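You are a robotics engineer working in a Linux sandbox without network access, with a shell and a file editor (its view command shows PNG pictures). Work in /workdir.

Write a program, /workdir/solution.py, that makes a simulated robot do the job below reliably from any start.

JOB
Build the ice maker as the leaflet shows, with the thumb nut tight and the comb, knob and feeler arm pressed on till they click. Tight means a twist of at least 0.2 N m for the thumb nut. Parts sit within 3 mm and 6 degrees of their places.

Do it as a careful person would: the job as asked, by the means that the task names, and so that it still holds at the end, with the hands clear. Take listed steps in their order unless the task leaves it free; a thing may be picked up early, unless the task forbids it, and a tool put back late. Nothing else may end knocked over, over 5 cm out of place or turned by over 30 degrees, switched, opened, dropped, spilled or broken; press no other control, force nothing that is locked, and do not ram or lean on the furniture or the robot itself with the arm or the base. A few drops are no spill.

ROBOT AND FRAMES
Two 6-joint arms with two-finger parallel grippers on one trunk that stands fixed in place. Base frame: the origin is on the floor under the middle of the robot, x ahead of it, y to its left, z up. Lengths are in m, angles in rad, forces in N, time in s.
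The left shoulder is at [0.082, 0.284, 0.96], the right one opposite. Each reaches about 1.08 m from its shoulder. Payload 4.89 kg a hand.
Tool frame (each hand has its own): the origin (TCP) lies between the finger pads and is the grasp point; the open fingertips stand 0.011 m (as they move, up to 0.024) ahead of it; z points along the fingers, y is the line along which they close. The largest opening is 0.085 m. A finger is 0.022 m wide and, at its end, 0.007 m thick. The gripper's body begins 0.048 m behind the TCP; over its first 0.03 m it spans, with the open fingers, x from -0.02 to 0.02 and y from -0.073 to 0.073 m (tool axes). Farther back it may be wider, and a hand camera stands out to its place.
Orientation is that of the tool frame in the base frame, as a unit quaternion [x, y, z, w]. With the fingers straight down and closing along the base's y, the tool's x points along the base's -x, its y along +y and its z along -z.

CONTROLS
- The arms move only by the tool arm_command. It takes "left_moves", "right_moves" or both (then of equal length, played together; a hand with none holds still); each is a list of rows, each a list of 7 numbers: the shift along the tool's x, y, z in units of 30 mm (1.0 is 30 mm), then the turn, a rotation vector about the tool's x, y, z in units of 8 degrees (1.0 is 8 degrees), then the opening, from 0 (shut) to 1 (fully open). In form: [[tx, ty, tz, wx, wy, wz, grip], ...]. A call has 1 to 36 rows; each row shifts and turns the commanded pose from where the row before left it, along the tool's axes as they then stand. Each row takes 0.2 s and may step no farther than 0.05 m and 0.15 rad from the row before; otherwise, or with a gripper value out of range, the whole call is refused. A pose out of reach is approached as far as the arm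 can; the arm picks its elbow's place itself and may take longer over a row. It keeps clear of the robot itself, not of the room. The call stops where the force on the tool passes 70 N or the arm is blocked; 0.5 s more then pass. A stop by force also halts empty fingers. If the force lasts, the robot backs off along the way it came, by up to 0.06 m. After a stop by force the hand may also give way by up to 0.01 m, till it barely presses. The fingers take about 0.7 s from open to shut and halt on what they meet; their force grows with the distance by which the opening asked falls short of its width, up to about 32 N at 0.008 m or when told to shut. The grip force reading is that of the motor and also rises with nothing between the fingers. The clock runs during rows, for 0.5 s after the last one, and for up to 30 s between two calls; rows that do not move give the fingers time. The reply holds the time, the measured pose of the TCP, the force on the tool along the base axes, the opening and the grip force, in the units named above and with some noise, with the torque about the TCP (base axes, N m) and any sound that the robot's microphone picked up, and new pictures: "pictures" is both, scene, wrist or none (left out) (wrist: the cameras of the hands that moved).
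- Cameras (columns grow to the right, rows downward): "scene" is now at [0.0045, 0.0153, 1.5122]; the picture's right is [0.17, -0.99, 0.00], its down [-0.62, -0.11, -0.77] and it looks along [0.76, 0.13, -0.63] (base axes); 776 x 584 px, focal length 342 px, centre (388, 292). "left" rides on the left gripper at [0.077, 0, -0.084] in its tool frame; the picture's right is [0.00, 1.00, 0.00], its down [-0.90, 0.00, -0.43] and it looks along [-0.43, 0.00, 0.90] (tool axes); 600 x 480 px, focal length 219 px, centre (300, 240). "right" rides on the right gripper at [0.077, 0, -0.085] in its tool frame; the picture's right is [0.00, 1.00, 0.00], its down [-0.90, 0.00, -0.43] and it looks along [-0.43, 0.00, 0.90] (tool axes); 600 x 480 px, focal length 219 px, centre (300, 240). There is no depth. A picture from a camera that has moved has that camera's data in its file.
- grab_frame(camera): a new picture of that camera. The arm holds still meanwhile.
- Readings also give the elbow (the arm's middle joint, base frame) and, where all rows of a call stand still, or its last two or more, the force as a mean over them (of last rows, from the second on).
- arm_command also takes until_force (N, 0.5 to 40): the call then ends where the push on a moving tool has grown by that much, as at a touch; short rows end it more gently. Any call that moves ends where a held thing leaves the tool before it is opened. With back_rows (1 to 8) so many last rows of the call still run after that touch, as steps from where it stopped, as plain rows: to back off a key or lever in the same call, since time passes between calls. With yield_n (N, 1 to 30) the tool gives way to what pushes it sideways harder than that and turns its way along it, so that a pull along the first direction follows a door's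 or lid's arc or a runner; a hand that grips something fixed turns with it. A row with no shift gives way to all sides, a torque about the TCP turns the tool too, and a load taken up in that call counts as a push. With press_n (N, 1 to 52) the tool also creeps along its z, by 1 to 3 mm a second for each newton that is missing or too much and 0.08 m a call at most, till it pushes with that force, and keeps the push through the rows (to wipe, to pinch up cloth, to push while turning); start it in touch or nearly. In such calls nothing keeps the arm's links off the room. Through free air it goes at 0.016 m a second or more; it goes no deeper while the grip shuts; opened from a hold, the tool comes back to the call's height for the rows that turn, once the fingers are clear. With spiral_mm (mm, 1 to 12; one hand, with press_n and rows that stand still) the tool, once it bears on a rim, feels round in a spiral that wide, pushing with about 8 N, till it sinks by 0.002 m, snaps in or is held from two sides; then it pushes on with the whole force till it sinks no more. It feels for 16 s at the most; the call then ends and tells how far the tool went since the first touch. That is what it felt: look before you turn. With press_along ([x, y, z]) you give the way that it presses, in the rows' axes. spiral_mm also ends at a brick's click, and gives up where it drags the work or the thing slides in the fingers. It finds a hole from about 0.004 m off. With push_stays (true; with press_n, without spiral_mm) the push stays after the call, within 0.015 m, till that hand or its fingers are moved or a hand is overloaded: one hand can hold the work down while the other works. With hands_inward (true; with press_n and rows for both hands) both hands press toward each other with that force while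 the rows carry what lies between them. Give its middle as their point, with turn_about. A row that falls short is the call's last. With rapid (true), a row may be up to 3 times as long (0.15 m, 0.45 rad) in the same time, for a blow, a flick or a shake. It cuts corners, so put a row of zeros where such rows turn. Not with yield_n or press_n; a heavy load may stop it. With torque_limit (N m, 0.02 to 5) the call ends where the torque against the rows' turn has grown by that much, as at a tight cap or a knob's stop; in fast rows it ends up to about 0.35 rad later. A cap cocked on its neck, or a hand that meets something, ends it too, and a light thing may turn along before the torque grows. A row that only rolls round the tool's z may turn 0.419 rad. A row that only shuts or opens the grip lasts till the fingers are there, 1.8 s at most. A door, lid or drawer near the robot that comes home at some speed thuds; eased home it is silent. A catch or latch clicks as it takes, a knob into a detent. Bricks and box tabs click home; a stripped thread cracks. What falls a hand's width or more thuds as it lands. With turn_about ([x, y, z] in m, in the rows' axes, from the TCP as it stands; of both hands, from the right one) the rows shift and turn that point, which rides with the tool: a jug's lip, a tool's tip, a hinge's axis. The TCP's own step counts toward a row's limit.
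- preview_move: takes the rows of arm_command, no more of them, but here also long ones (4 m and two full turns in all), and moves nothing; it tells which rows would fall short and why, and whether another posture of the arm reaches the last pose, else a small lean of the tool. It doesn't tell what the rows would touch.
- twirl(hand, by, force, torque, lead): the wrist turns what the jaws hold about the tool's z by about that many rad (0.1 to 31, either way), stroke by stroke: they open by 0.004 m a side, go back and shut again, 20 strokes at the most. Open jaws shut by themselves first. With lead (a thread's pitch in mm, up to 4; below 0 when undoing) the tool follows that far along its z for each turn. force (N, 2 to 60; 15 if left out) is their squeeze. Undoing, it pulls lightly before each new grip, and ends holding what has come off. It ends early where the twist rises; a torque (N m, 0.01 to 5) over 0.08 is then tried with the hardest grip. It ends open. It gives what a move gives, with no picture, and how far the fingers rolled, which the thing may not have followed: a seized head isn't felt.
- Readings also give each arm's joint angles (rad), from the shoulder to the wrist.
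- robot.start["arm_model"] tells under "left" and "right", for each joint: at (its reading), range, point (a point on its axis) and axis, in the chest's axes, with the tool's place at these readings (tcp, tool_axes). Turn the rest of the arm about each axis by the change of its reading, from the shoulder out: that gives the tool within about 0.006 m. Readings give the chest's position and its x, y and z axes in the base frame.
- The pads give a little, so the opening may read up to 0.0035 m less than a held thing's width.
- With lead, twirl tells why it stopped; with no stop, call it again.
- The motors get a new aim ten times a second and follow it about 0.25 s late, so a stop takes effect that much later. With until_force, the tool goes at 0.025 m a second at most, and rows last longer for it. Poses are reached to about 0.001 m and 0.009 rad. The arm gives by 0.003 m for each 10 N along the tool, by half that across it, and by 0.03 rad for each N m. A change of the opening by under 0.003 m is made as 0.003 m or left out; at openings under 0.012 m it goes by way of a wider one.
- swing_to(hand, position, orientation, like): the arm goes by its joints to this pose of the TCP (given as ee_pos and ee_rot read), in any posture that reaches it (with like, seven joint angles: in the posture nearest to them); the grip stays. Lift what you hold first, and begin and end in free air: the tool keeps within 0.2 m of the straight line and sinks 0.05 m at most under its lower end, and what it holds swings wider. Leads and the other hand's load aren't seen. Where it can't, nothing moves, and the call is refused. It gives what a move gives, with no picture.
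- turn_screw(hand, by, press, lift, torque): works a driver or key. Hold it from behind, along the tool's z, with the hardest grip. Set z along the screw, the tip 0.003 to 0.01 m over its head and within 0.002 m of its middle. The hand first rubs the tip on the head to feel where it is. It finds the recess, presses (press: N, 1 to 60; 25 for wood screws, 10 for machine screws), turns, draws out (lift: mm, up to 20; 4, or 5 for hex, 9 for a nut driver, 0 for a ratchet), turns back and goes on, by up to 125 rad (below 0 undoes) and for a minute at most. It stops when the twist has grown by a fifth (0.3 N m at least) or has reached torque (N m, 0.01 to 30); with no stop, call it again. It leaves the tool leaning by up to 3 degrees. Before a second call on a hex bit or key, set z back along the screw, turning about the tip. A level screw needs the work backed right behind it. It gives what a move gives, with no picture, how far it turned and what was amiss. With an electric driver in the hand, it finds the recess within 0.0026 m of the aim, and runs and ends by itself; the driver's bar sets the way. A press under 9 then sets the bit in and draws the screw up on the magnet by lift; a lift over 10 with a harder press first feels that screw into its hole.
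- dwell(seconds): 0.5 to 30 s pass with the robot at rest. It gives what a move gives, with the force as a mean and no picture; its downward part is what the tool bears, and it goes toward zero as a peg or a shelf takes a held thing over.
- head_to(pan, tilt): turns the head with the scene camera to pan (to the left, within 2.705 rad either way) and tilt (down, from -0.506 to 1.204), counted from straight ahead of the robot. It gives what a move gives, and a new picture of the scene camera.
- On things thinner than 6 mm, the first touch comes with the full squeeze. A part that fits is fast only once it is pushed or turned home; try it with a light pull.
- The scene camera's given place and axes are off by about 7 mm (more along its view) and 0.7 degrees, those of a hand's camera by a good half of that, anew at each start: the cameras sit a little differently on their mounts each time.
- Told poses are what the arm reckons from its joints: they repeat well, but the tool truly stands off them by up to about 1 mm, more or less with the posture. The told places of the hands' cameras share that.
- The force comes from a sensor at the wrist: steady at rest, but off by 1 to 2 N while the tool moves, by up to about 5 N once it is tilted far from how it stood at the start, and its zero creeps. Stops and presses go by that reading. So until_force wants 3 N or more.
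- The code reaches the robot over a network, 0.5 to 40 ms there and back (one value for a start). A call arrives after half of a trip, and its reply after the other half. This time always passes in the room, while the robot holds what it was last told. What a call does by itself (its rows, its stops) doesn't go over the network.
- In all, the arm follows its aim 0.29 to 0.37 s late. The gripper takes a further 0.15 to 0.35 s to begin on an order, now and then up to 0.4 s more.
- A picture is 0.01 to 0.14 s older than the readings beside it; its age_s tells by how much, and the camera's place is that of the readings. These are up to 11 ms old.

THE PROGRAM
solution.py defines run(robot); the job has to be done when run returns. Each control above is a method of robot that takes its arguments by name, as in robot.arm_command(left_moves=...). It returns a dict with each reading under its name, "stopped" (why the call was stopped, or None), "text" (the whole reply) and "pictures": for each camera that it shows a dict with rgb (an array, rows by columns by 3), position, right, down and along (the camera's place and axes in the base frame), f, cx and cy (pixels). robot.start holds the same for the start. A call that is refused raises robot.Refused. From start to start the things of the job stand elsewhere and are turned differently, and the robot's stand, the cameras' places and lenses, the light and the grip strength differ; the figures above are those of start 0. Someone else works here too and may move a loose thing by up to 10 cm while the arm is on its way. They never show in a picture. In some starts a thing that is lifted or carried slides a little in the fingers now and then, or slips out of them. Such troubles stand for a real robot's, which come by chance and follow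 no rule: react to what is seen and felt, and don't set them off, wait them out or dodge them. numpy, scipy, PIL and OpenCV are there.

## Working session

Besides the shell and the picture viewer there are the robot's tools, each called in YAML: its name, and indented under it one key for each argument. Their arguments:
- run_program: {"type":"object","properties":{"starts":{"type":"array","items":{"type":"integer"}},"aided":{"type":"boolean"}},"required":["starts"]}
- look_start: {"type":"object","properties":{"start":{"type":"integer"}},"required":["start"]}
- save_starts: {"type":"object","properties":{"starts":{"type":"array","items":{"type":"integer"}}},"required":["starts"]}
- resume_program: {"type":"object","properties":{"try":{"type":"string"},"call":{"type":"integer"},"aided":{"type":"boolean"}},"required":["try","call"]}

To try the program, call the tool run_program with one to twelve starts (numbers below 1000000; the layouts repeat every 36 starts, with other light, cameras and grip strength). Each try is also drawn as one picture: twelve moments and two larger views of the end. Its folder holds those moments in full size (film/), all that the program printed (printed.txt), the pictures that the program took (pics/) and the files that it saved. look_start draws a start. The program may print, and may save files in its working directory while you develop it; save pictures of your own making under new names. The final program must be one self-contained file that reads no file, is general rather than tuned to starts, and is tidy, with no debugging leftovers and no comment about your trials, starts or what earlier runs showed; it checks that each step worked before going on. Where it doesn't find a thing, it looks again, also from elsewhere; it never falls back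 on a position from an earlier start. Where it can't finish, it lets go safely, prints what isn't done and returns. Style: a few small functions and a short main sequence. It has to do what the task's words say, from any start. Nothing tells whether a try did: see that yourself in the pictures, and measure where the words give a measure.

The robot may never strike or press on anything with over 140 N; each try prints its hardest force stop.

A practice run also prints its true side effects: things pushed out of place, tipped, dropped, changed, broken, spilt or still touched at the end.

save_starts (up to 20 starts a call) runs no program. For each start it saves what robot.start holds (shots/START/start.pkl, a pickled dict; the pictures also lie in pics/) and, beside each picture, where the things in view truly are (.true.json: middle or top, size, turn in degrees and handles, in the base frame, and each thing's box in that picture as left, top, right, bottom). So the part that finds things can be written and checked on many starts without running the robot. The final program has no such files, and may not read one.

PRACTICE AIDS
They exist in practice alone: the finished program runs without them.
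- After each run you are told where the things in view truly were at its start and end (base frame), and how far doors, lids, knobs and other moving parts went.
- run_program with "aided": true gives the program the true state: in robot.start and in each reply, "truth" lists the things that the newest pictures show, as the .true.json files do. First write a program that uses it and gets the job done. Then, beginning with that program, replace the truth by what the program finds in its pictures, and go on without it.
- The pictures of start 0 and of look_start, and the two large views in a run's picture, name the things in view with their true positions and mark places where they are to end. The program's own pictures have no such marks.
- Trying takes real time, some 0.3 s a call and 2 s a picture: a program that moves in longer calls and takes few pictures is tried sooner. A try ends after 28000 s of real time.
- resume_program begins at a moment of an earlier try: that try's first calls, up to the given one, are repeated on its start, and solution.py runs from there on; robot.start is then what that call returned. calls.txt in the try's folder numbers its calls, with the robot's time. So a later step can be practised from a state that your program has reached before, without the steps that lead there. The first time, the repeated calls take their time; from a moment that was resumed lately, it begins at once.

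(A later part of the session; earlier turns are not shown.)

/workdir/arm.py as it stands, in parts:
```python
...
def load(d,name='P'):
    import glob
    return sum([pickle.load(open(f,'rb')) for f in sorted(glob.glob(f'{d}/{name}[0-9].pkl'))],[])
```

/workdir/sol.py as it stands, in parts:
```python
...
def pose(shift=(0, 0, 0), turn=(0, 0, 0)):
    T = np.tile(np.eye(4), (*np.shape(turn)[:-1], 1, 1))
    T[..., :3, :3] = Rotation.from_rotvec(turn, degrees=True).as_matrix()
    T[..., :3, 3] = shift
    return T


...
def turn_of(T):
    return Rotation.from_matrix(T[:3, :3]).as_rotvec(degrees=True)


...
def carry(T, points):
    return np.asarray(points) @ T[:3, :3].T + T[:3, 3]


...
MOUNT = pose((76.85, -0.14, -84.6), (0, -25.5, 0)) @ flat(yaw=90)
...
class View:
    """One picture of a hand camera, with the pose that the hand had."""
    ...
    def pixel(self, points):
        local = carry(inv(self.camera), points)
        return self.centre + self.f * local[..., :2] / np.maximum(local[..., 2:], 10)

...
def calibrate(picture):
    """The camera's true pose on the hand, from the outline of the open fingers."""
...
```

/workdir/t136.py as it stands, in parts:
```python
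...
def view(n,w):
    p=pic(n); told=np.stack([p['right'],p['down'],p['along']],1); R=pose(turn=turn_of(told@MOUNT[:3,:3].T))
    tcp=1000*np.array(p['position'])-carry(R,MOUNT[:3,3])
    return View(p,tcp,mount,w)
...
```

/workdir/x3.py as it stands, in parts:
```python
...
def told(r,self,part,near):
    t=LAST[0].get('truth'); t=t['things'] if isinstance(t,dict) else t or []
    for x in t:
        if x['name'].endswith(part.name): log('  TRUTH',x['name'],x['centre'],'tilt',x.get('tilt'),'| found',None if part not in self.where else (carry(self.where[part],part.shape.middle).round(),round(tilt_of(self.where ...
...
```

run_program:
  starts: [144,145,146,147,148,149]

```text
start 144: the program ran to its end; ended at 612 s after 239 calls; force stops 0; side effects: none; picture: runs/059_start144/film.png
truly, at the start (base frame, m): ejector rake middle [0.716, 0.377, 0.9], turned 158.0 degrees; fill cup middle [0.637, 0.038, 0.908], turned 102.0 degrees; mold thermostat middle [0.841, 0.333, 0.893], turned 44.0 degrees; drive module middle [0.853, -0.095, 0.91], turned 21.0 degrees; head cover middle [0.781, -0.27, 0.905], turned -66.0 degrees; stripper comb middle [0.718, 0.553, 0.893], turned -129.0 degrees; thumb nut middle [0.659, -0.107, 0.893], turned 66.0 degrees; size knob middle [0.76, -0.059, 0.892], turned -51.0 degrees; feeler arm middle [0.663, 0.17, 0.894], turned -92.0 degrees; ice mold middle [0.774, 0.12, 0.926], turned -90.0 degrees
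truly, at the end (base frame, m): ejector rake middle [0.786, 0.129, 0.934], turned -91.0 degrees; fill cup middle [0.788, 0.23, 0.928], turned -91.0 degrees; head cover middle [0.784, 0.019, 0.931], turned -91.0 degrees; stripper comb middle [0.76, 0.136, 0.922], turned -91.0 degrees; thumb nut middle [0.822, 0.019, 0.96], turned 55.0 degrees; size knob middle [0.776, 0.016, 0.959], turned -105.0 degrees; feeler arm middle [0.719, 0.107, 0.92], turned -91.0 degrees; bread roll middle [0.87, 0.56, 0.908]; start relay middle [0.943, -0.552, 1.025], turned -90.0 degrees; door switch middle [0.939, -0.554, 0.966], turned -89.0 degrees
truly, parts that move: relay drawer slides from 0 (shut) to 110 (open) mm: 0 at the start, 0 to 0 on the way, 0 at the end; door switch drawer slides from 0 (shut) to 110 (open) mm: 0 at the start, 0 to 0 on the way, 0 at the end; union drawer slides from 0 (shut) to 110 (open) mm: 0 at the start, 0 to 0 on the way, 0 at the end; overload drawer slides from 0 (shut) to 110 (open) mm: -0 at the start, -0 to -0 on the way, -0 at the end; sandwich press switch turns from -7 (shut) to 7 (open) degrees: -7 at the start, -7 to -7 on the way, -7 at the end

start 145: the program ran to its end; ended at 734 s after 336 calls; force stops 0; side effects: none; picture: runs/059_start145/film.png
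truly, at the start (base frame, m): ejector rake middle [0.716, 0.147, 0.9], turned -51.0 degrees; fill cup middle [0.833, 0.13, 0.908], turned -26.0 degrees; mold thermostat middle [0.803, 0.245, 0.893], turned -174.0 degrees; drive module middle [0.809, -0.301, 0.91], turned -135.0 degrees; head cover middle [0.857, -0.447, 0.905], turned -111.0 degrees; stripper comb middle [0.934, 0.179, 0.893], turned 77.0 degrees; thumb nut middle [0.924, -0.303, 0.893], turned 63.0 degrees; size knob middle [0.746, 0.013, 0.892], turned 99.0 degrees; feeler arm middle [0.754, -0.137, 0.894], turned 109.0 degrees
truly, at the end (base frame, m): ejector rake middle [0.851, -0.061, 0.934], turned -93.0 degrees; fill cup middle [0.856, 0.041, 0.928], turned -93.0 degrees; mold thermostat middle [0.81, -0.168, 0.919], turned -94.0 degrees; head cover middle [0.845, -0.171, 0.931], turned -93.0 degrees; stripper comb middle [0.825, -0.053, 0.922], turned -93.0 degrees; thumb nut middle [0.884, -0.172, 0.96], turned 58.0 degrees; size knob middle [0.838, -0.173, 0.959], turned 94.0 degrees; feeler arm middle [0.783, -0.081, 0.92], turned -93.0 degrees
truly, parts that move: sandwich press switch turns from -7 (shut) to 7 (open) degrees: -7 at the start, -7 to -7 on the way, -7 at the end; sandwich press plate turns from 0 (shut) to 100 (open) degrees: -0 at the start, -0 to -0 on the way, -0 at the end; relay drawer slides from 0 (shut) to 110 (open) mm: 0 at the start, 0 to 0 on the way, 0 at the end; door switch drawer slides from 0 (shut) to 110 (open) mm: 0 at the start, 0 to 0 on the way, 0 at the end; union drawer slides from 0 (shut) to 110 (open) mm: 0 at the start, 0 to 0 on the way, 0 at the end
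Trouble: the thermostat has been moved.

start 146: the program ran to its end; ended at 648 s after 259 calls; force stops 0; side effects: none; picture: runs/059_start146/film.png
truly, at the start (base frame, m): ejector rake middle [0.702, 0.383, 0.9], turned 73.0 degrees; fill cup middle [0.837, 0.34, 0.908], turned -156.0 degrees; mold thermostat middle [0.847, 0.266, 0.893], turned 68.0 degrees; drive module middle [0.802, -0.127, 0.91], turned 71.0 degrees; head cover middle [0.833, -0.272, 0.905], turned -93.0 degrees; stripper comb middle [0.744, 0.253, 0.893], turned 8.0 degrees; thumb nut middle [0.885, -0.155, 0.893], turned -64.0 degrees; size knob middle [0.69, -0.039, 0.892], turned 54.0 degrees; feeler arm middle [0.688, 0.137, 0.894], turned 129.0 degrees; ice mold middle [0.824, 0.07, 0.926], turned -90.0 degrees
truly, at the end (base frame, m): ejector rake middle [0.803, 0.071, 0.934], turned -95.0 degrees; fill cup middle [0.812, 0.172, 0.928], turned -95.0 degrees; mold thermostat middle [0.757, -0.035, 0.919], turned 83.0 degrees; drive module middle [0.797, -0.037, 0.936], turned -95.0 degrees; head cover middle [0.792, -0.038, 0.931], turned -95.0 degrees; stripper comb middle [0.777, 0.08, 0.922], turned -95.0 degrees; thumb nut middle [0.831, -0.042, 0.96], turned -81.0 degrees; size knob middle [0.785, -0.041, 0.959], turned 62.0 degrees; feeler arm middle [0.734, 0.053, 0.92], turned -95.0 degrees; bread roll middle [0.92, 0.51, 0.908]
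truly, parts that move: sandwich press switch turns from -7 (shut) to 7 (open) degrees: -7 at the start, -7 to -7 on the way, -7 at the end; relay drawer slides from 0 (shut) to 110 (open) mm: 0 at the start, 0 to 0 on the way, 0 at the end; door switch drawer slides from 0 (shut) to 110 (open) mm: 0 at the start, 0 to 0 on the way, 0 at the end; union drawer slides from 0 (shut) to 110 (open) mm: 0 at the start, 0 to 0 on the way, 0 at the end; overload drawer slides from 0 (shut) to 110 (open) mm: -0 at the start, -0 to -0 on the way, -0 at the end; o-ring drawer slides from 0 (shut) to 110 (open) mm: 0 at the start, 0 to 0 on the way, 0 at the end

start 147: the program ran to its end; ended at 919 s after 344 calls; force stops 0; side effects: none; picture: runs/059_start147/film.png
truly, at the start (base frame, m): ejector rake middle [0.719, 0.363, 0.9], turned -87.0 degrees; fill cup middle [0.72, 0.211, 0.908], turned -45.0 degrees; mold thermostat middle [0.88, 0.27, 0.893], turned 141.0 degrees; drive module middle [0.849, -0.172, 0.91], turned -63.0 degrees; head cover middle [0.875, -0.275, 0.905], turned -61.0 degrees; stripper comb middle [0.791, 0.441, 0.893], turned -99.0 degrees; thumb nut middle [0.874, -0.097, 0.893], turned -71.0 degrees; size knob middle [0.777, -0.157, 0.892], turned -8.0 degrees; feeler arm middle [0.778, -0.023, 0.894], turned 89.0 degrees
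truly, at the end (base frame, m): ejector rake middle [0.802, 0.071, 0.934], turned -94.0 degrees; fill cup middle [0.809, 0.173, 0.928], turned -95.0 degrees; head cover middle [0.793, -0.037, 0.931], turned -94.0 degrees; stripper comb middle [0.776, 0.08, 0.922], turned -94.0 degrees; thumb nut middle [0.831, -0.04, 0.96], turned -90.0 degrees; size knob middle [0.785, -0.04, 0.959], turned -12.0 degrees; feeler arm middle [0.733, 0.053, 0.92], turned -94.0 degrees
truly, parts that move: sandwich press switch turns from -7 (shut) to 7 (open) degrees: -7 at the start, -7 to -7 on the way, -7 at the end; relay drawer slides from 0 (shut) to 110 (open) mm: 0 at the start, 0 to 0 on the way, 0 at the end; door switch drawer slides from 0 (shut) to 110 (open) mm: 0 at the start, 0 to 0 on the way, 0 at the end; union drawer slides from 0 (shut) to 110 (open) mm: 0 at the start, 0 to 0 on the way, 0 at the end; overload drawer slides from 0 (shut) to 110 (open) mm: -0 at the start, -0 to -0 on the way, -0 at the end
Trouble: the fill cup is not where it was.
Trouble: the drive module has slipped out of the fingers.

start 148: the program ran to its end; ended at 652 s after 281 calls; force stops 0; side effects: none; picture: runs/059_start148/film.png
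truly, at the start (base frame, m): ejector rake middle [0.667, 0.265, 0.9], turned 105.0 degrees; fill cup middle [0.894, 0.243, 0.908], turned 45.0 degrees; mold thermostat middle [0.833, 0.276, 0.893], turned 53.0 degrees; drive module middle [0.807, -0.201, 0.91], turned 128.0 degrees; head cover middle [0.839, -0.329, 0.905], turned -74.0 degrees; stripper comb middle [0.704, 0.424, 0.893], turned 13.0 degrees; thumb nut middle [0.675, -0.162, 0.893], turned 159.0 degrees; size knob middle [0.687, -0.06, 0.892], turned -59.0 degrees; feeler arm middle [0.665, 0.076, 0.894], turned -56.0 degrees
truly, at the end (base frame, m): ejector rake middle [0.805, 0.029, 0.934], turned -90.0 degrees; fill cup middle [0.806, 0.129, 0.928], turned -90.0 degrees; mold thermostat middle [0.769, -0.081, 0.919], turned 90.0 degrees; drive module middle [0.809, -0.08, 0.936], turned -90.0 degrees; head cover middle [0.805, -0.081, 0.931], turned -91.0 degrees; stripper comb middle [0.779, 0.035, 0.922], turned -90.0 degrees; thumb nut middle [0.843, -0.081, 0.96], turned 135.0 degrees; size knob middle [0.797, -0.084, 0.959], turned -69.0 degrees; feeler arm middle [0.738, 0.005, 0.92], turned -90.0 degrees; bread roll middle [0.92, 0.46, 0.908]
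truly, parts that move: sandwich press switch turns from -7 (shut) to 7 (open) degrees: -7 at the start, -7 to -7 on the way, -7 at the end; relay drawer slides from 0 (shut) to 110 (open) mm: 0 at the start, 0 to 0 on the way, 0 at the end; door switch drawer slides from 0 (shut) to 110 (open) mm: 0 at the start, 0 to 0 on the way, 0 at the end; union drawer slides from 0 (shut) to 110 (open) mm: 0 at the start, 0 to 0 on the way, 0 at the end; overload drawer slides from 0 (shut) to 110 (open) mm: -0 at the start, -0 to -0 on the way, -0 at the end; o-ring drawer slides from 0 (shut) to 110 (open) mm: 0 at the start, 0 to 0 on the way, 0 at the end; hinge cam drawer slides from 0 (shut) to 110 (open) mm: 0 at the start, 0 to 0 on the way, 0 at the end
Trouble: the head cover has been moved.

start 149: the program ran to its end; ended at 729 s after 319 calls; force stops 0; side effects: none; picture: runs/059_start149/film.png
truly, at the start (base frame, m): ejector rake middle [0.714, 0.387, 0.9], turned -97.0 degrees; fill cup middle [0.761, 0.244, 0.908], turned -93.0 degrees; mold thermostat middle [0.81, 0.335, 0.893], turned 124.0 degrees; drive module middle [0.736, -0.155, 0.91], turned -177.0 degrees; head cover middle [0.788, -0.314, 0.905], turned -69.0 degrees; stripper comb middle [0.828, 0.528, 0.893], turned -87.0 degrees; thumb nut middle [0.715, -0.056, 0.893], turned 12.0 degrees; size knob middle [0.906, -0.111, 0.892], turned 179.0 degrees; feeler arm middle [0.856, -0.167, 0.894], turned 172.0 degrees
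truly, at the end (base frame, m): ejector rake middle [0.808, 0.029, 0.934], turned -90.0 degrees; fill cup middle [0.808, 0.13, 0.928], turned -90.0 degrees; mold thermostat middle [0.771, -0.08, 0.919], turned 90.0 degrees; drive module middle [0.811, -0.08, 0.936], turned -90.0 degrees; head cover middle [0.806, -0.081, 0.931], turned -90.0 degrees; stripper comb middle [0.781, 0.035, 0.922], turned -90.0 degrees; thumb nut middle [0.845, -0.081, 0.96], turned -12.0 degrees; size knob middle [0.799, -0.084, 0.959], turned 174.0 degrees; feeler arm middle [0.741, 0.005, 0.92], turned -91.0 degrees; bread roll middle [0.92, 0.51, 0.908]
truly, parts that move: sandwich press switch turns from -7 (shut) to 7 (open) degrees: -7 at the start, -7 to -7 on the way, -7 at the end; relay drawer slides from 0 (shut) to 110 (open) mm: 0 at the start, 0 to 0 on the way, 0 at the end; door switch drawer slides from 0 (shut) to 110 (open) mm: 0 at the start, 0 to 0 on the way, 0 at the end; union drawer slides from 0 (shut) to 110 (open) mm: 0 at the start, 0 to 0 on the way, 0 at the end; overload drawer slides from 0 (shut) to 110 (open) mm: -0 at the start, -0 to -0 on the way, -0 at the end; o-ring drawer slides from 0 (shut) to 110 (open) mm: 0 at the start, 0 to 0 on the way, 0 at the end; sandwich press plate turns from 0 (shut) to 100 (open) degrees: -0 at the start, -0 to -0 on the way, -0 at the end
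```

```bash
cd /workdir && md5sum solution.py final3.py runs/058_start138/solution.py runs/059_start149/solution.py && python3 - <<'E'
s=open('chk_end.py').read()
i=s.index('D={'); j=s.index('W=dict')
D='''D={
138:dict(rake=(809,-125,934,-86),cup=(803,-24,928,-86),th=(781,-236,919,-86),cover=(817,-234,931,-86),comb=(783,-120,922,-86),nut=(855,-232,960),knob=(809,-238,959),feeler=(744,-153,920,-86)),
139:dict(rake=(818,26,934,-92),cup=(821,127,928,-92),cover=(814,-84,931,-92),comb=(791,33,922,-92),nut=(852,-85,960),knob=(806,-86,959),feeler=(750,4,920,-92)),
140:dict(rake=(819,-18,934,-91),cup=(820,83,928,-91),th=(781,-127,919,89),mod=(821,-126,936,-91),cover=(817,-128,931,-91),comb=(792,-12,922,-91),nut=(855,-129,960),knob=(809,-131,959),feeler=(752,-41,920,-91)),
141:dict(rake=(846,-60,934,-90),cup=(845,41,928,-90),th=(811,-170,919,90),mod=(851,-168,936,-90),cover=(846,-170,931,-89),comb=(820,-54,922,-90),nut=(885,-170,960),knob=(839,-173,959),feeler=(779,-85,920,-90)),
142:dict(rake=(835,-67,934,-85),cup=(825,34,928,-85),th=(809,-180,919,-84),mod=(849,-174,936,-85),cover=(844,-177,931,-85),comb=(808,-63,922,-85),nut=(883,-173,960),knob=(837,-180,959),feeler=(770,-97,920,-85)),
143:dict(rake=(792,81,934,-93),cup=(798,182,928,-93),th=(750,-27,919,-93),mod=(790,-27,936,-93),cover=(786,-29,931,-93),comb=(766,89,922,-93),nut=(824,-31,960),knob=(778,-31,959),feeler=(724,61,920,-93)),
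144:dict(rake=(786,129,934,-91),cup=(788,230,928,-91),cover=(784,19,931,-91),comb=(760,136,922,-91),nut=(822,19,960),knob=(776,16,959),feeler=(719,107,920,-91)),
145:dict(rake=(851,-61,934,-93),cup=(856,41,928,-93),th=(810,-168,919,-94),cover=(845,-171,931,-93),comb=(825,-53,922,-93),nut=(884,-172,960),knob=(838,-173,959),feeler=(783,-81,920,-93)),
146:dict(rake=(803,71,934,-95),cup=(812,172,928,-95),th=(757,-35,919,83),mod=(797,-37,936,-95),cover=(792,-38,931,-95),comb=(777,80,922,-95),nut=(831,-42,960),knob=(785,-41,959),feeler=(734,53,920,-95)),
147:dict(rake=(802,71,934,-94),cup=(809,173,928,-95),cover=(793,-37,931,-94),comb=(776,80,922,-94),nut=(831,-40,960),knob=(785,-40,959),feeler=(733,53,920,-94)),
148:dict(rake=(805,29,934,-90),cup=(806,129,928,-90),th=(769,-81,919,90),mod=(809,-80,936,-90),cover=(805,-81,931,-91),comb=(779,35,922,-90),nut=(843,-81,960),knob=(797,-84,959),feeler=(738,5,920,-90)),
149:dict(rake=(808,29,934,-90),cup=(808,130,928,-90),th=(771,-80,919,90),mod=(811,-80,936,-90),cover=(806,-81,931,-90),comb=(781,35,922,-90),nut=(845,-81,960),knob=(799,-84,959),feeler=(741,5,920,-91))}
'''
open('chk_end2.py','w').write(s[:i]+D+s[j:])
E
python3 chk_end2.py; cat > heads.py <<'E'
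import glob,json,os,cv2,numpy as np
from sol import *
rows=[]
for run,(x,y) in {'058_start138':(817,-234),'058_start139':(814,-84),'059_start144':(784,19),'059_start145':(845,-171),'059_start147':(793,-37)}.items():
    best=[]
    def pic(f):
        p=json.load(open(f[:-3]+'json')); p['rgb']=cv2.imread(f)[...,::-1].copy(); return p
    mounts={s:calibrate(pic(f'runs/{run}/pics/000_{s}.png')) for s in ('left','right')}
    for f in sorted(glob.glob(f'runs/{run}/pics/*t.png')):
        p=pic(f); told=np.stack([p['right'],p['down'],p['along']],1); R=pose(turn=turn_of(told@MOUNT[:3,:3].T))
        tcp=1000*np.array(p['position'])-carry(R,MOUNT[:3,3])
        if norm(tcp[:2]-(x,y))>35 or not 980<tcp[2]<1040: continue
        v=View(p,tcp,mounts['left' if 'left' in f else 'right'],85)
        u=v.pixel(np.array([[x-10,y,925.]]))[0].round().astype(int)
        im=cv2.resize(cv2.getRectSubPix(p['rgb'],(170,170),tuple(map(float,u)))[...,::-1],(250,250),interpolation=cv2.INTER_CUBIC)
        cv2.putText(im,run[-3:]+' '+os.path.basename(f)[:5],(3,16),0,0.55,(0,255,255),2); best.append(im)
    best=(best+[0*best[0]]*6)[:6]; rows.append(np.hstack(best))
cv2.imwrite('/tmp/heads.png',np.vstack(rows))
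E
python3 heads.py
```

```text
88a2c35b72a191155577f5f512ec3db3  solution.py
88a2c35b72a191155577f5f512ec3db3  final3.py
88a2c35b72a191155577f5f512ec3db3  runs/058_start138/solution.py
88a2c35b72a191155577f5f512ec3db3  runs/059_start149/solution.py
138 mold 799 -134 turn 3.9 worst mm 1.1 worst deg 0.1
139 mold 806 18 turn -1.8 worst mm 0.9 worst deg 0.2
140 mold 808 -26 turn -0.8 worst mm 0.9 worst deg 0.2
141 mold 835 -68 turn 0.5 worst mm 1.1 worst deg 0.5
142 mold 824 -76 turn 5.4 worst mm 0.9 worst deg 0.6
143 mold 781 73 turn -3.2 worst mm 0.9 worst deg 0.2
144 mold 775 121 turn -1.0 worst mm 1.0 worst deg 0.0
145 mold 840 -68 turn -2.7 worst mm 1.0 worst deg 1.3
146 mold 791 64 turn -5.1 worst mm 1.1 worst deg 1.9
147 mold 790 65 turn -4.3 worst mm 1.1 worst deg 0.7
148 mold 794 20 turn -0.1 worst mm 1.5 worst deg 0.9
149 mold 796 21 turn -0.3 worst mm 1.2 worst deg 0.7
```

View /tmp/heads.png

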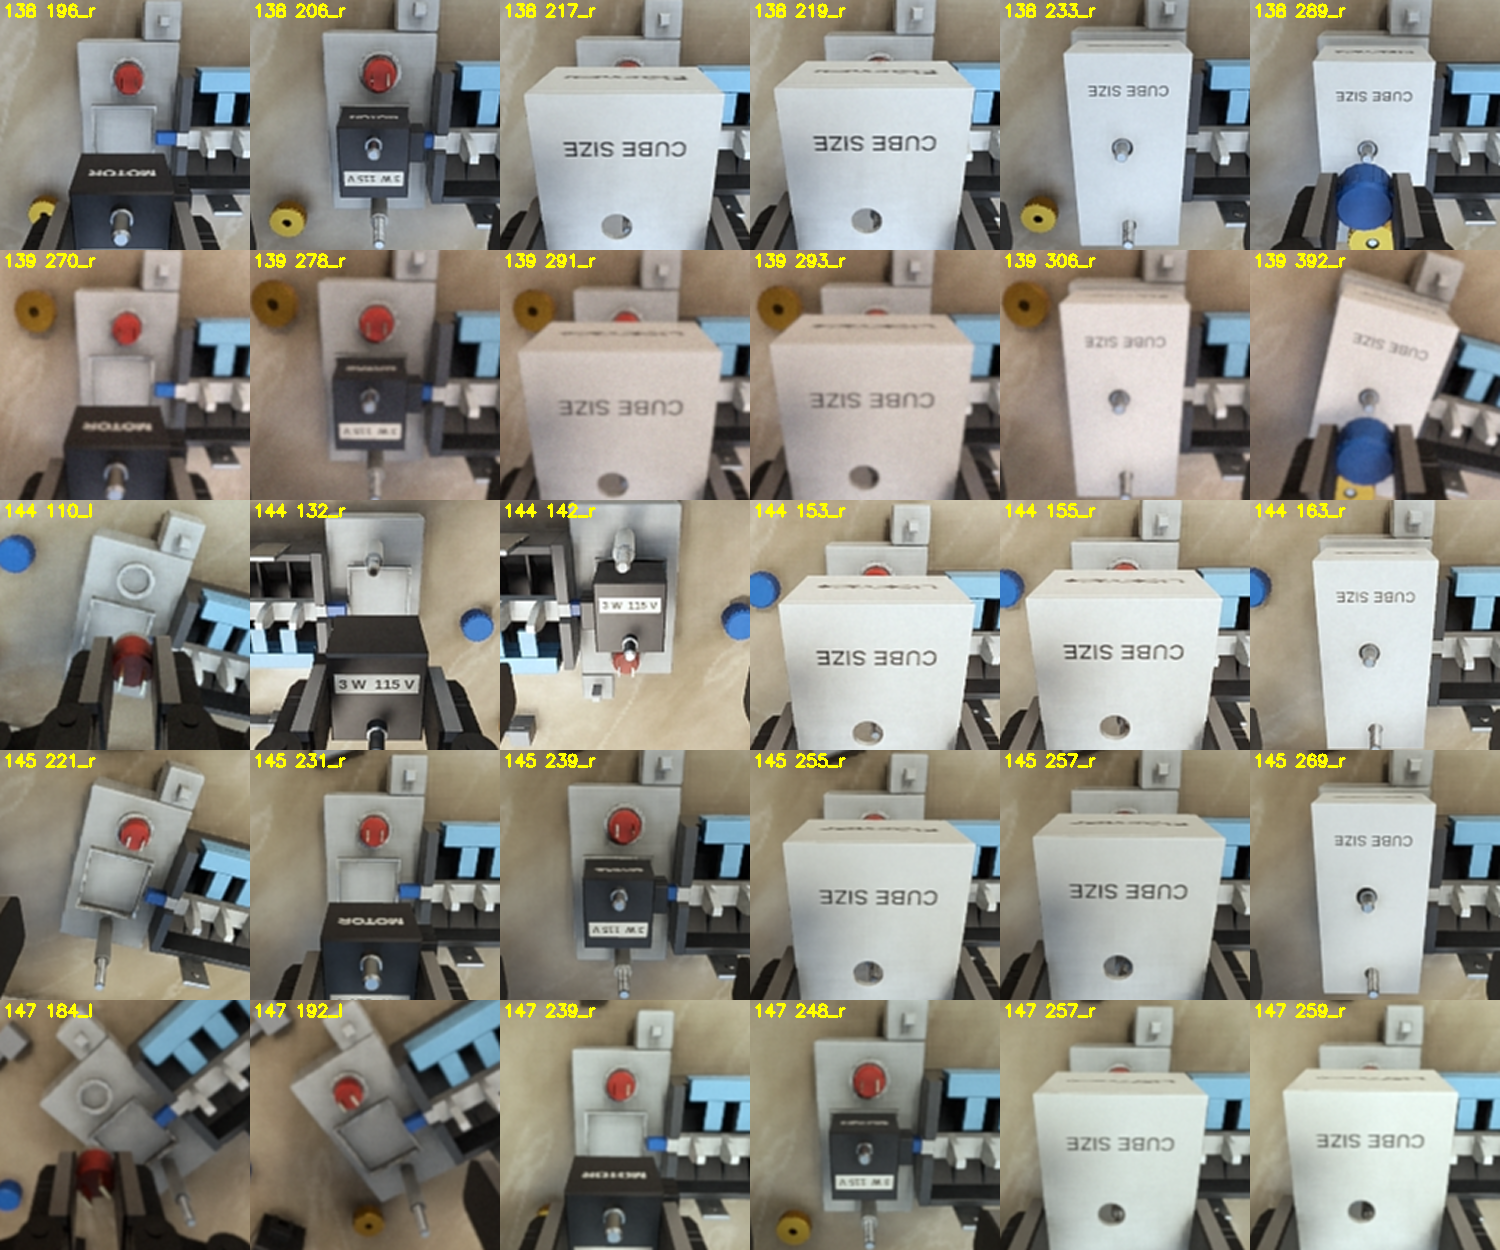

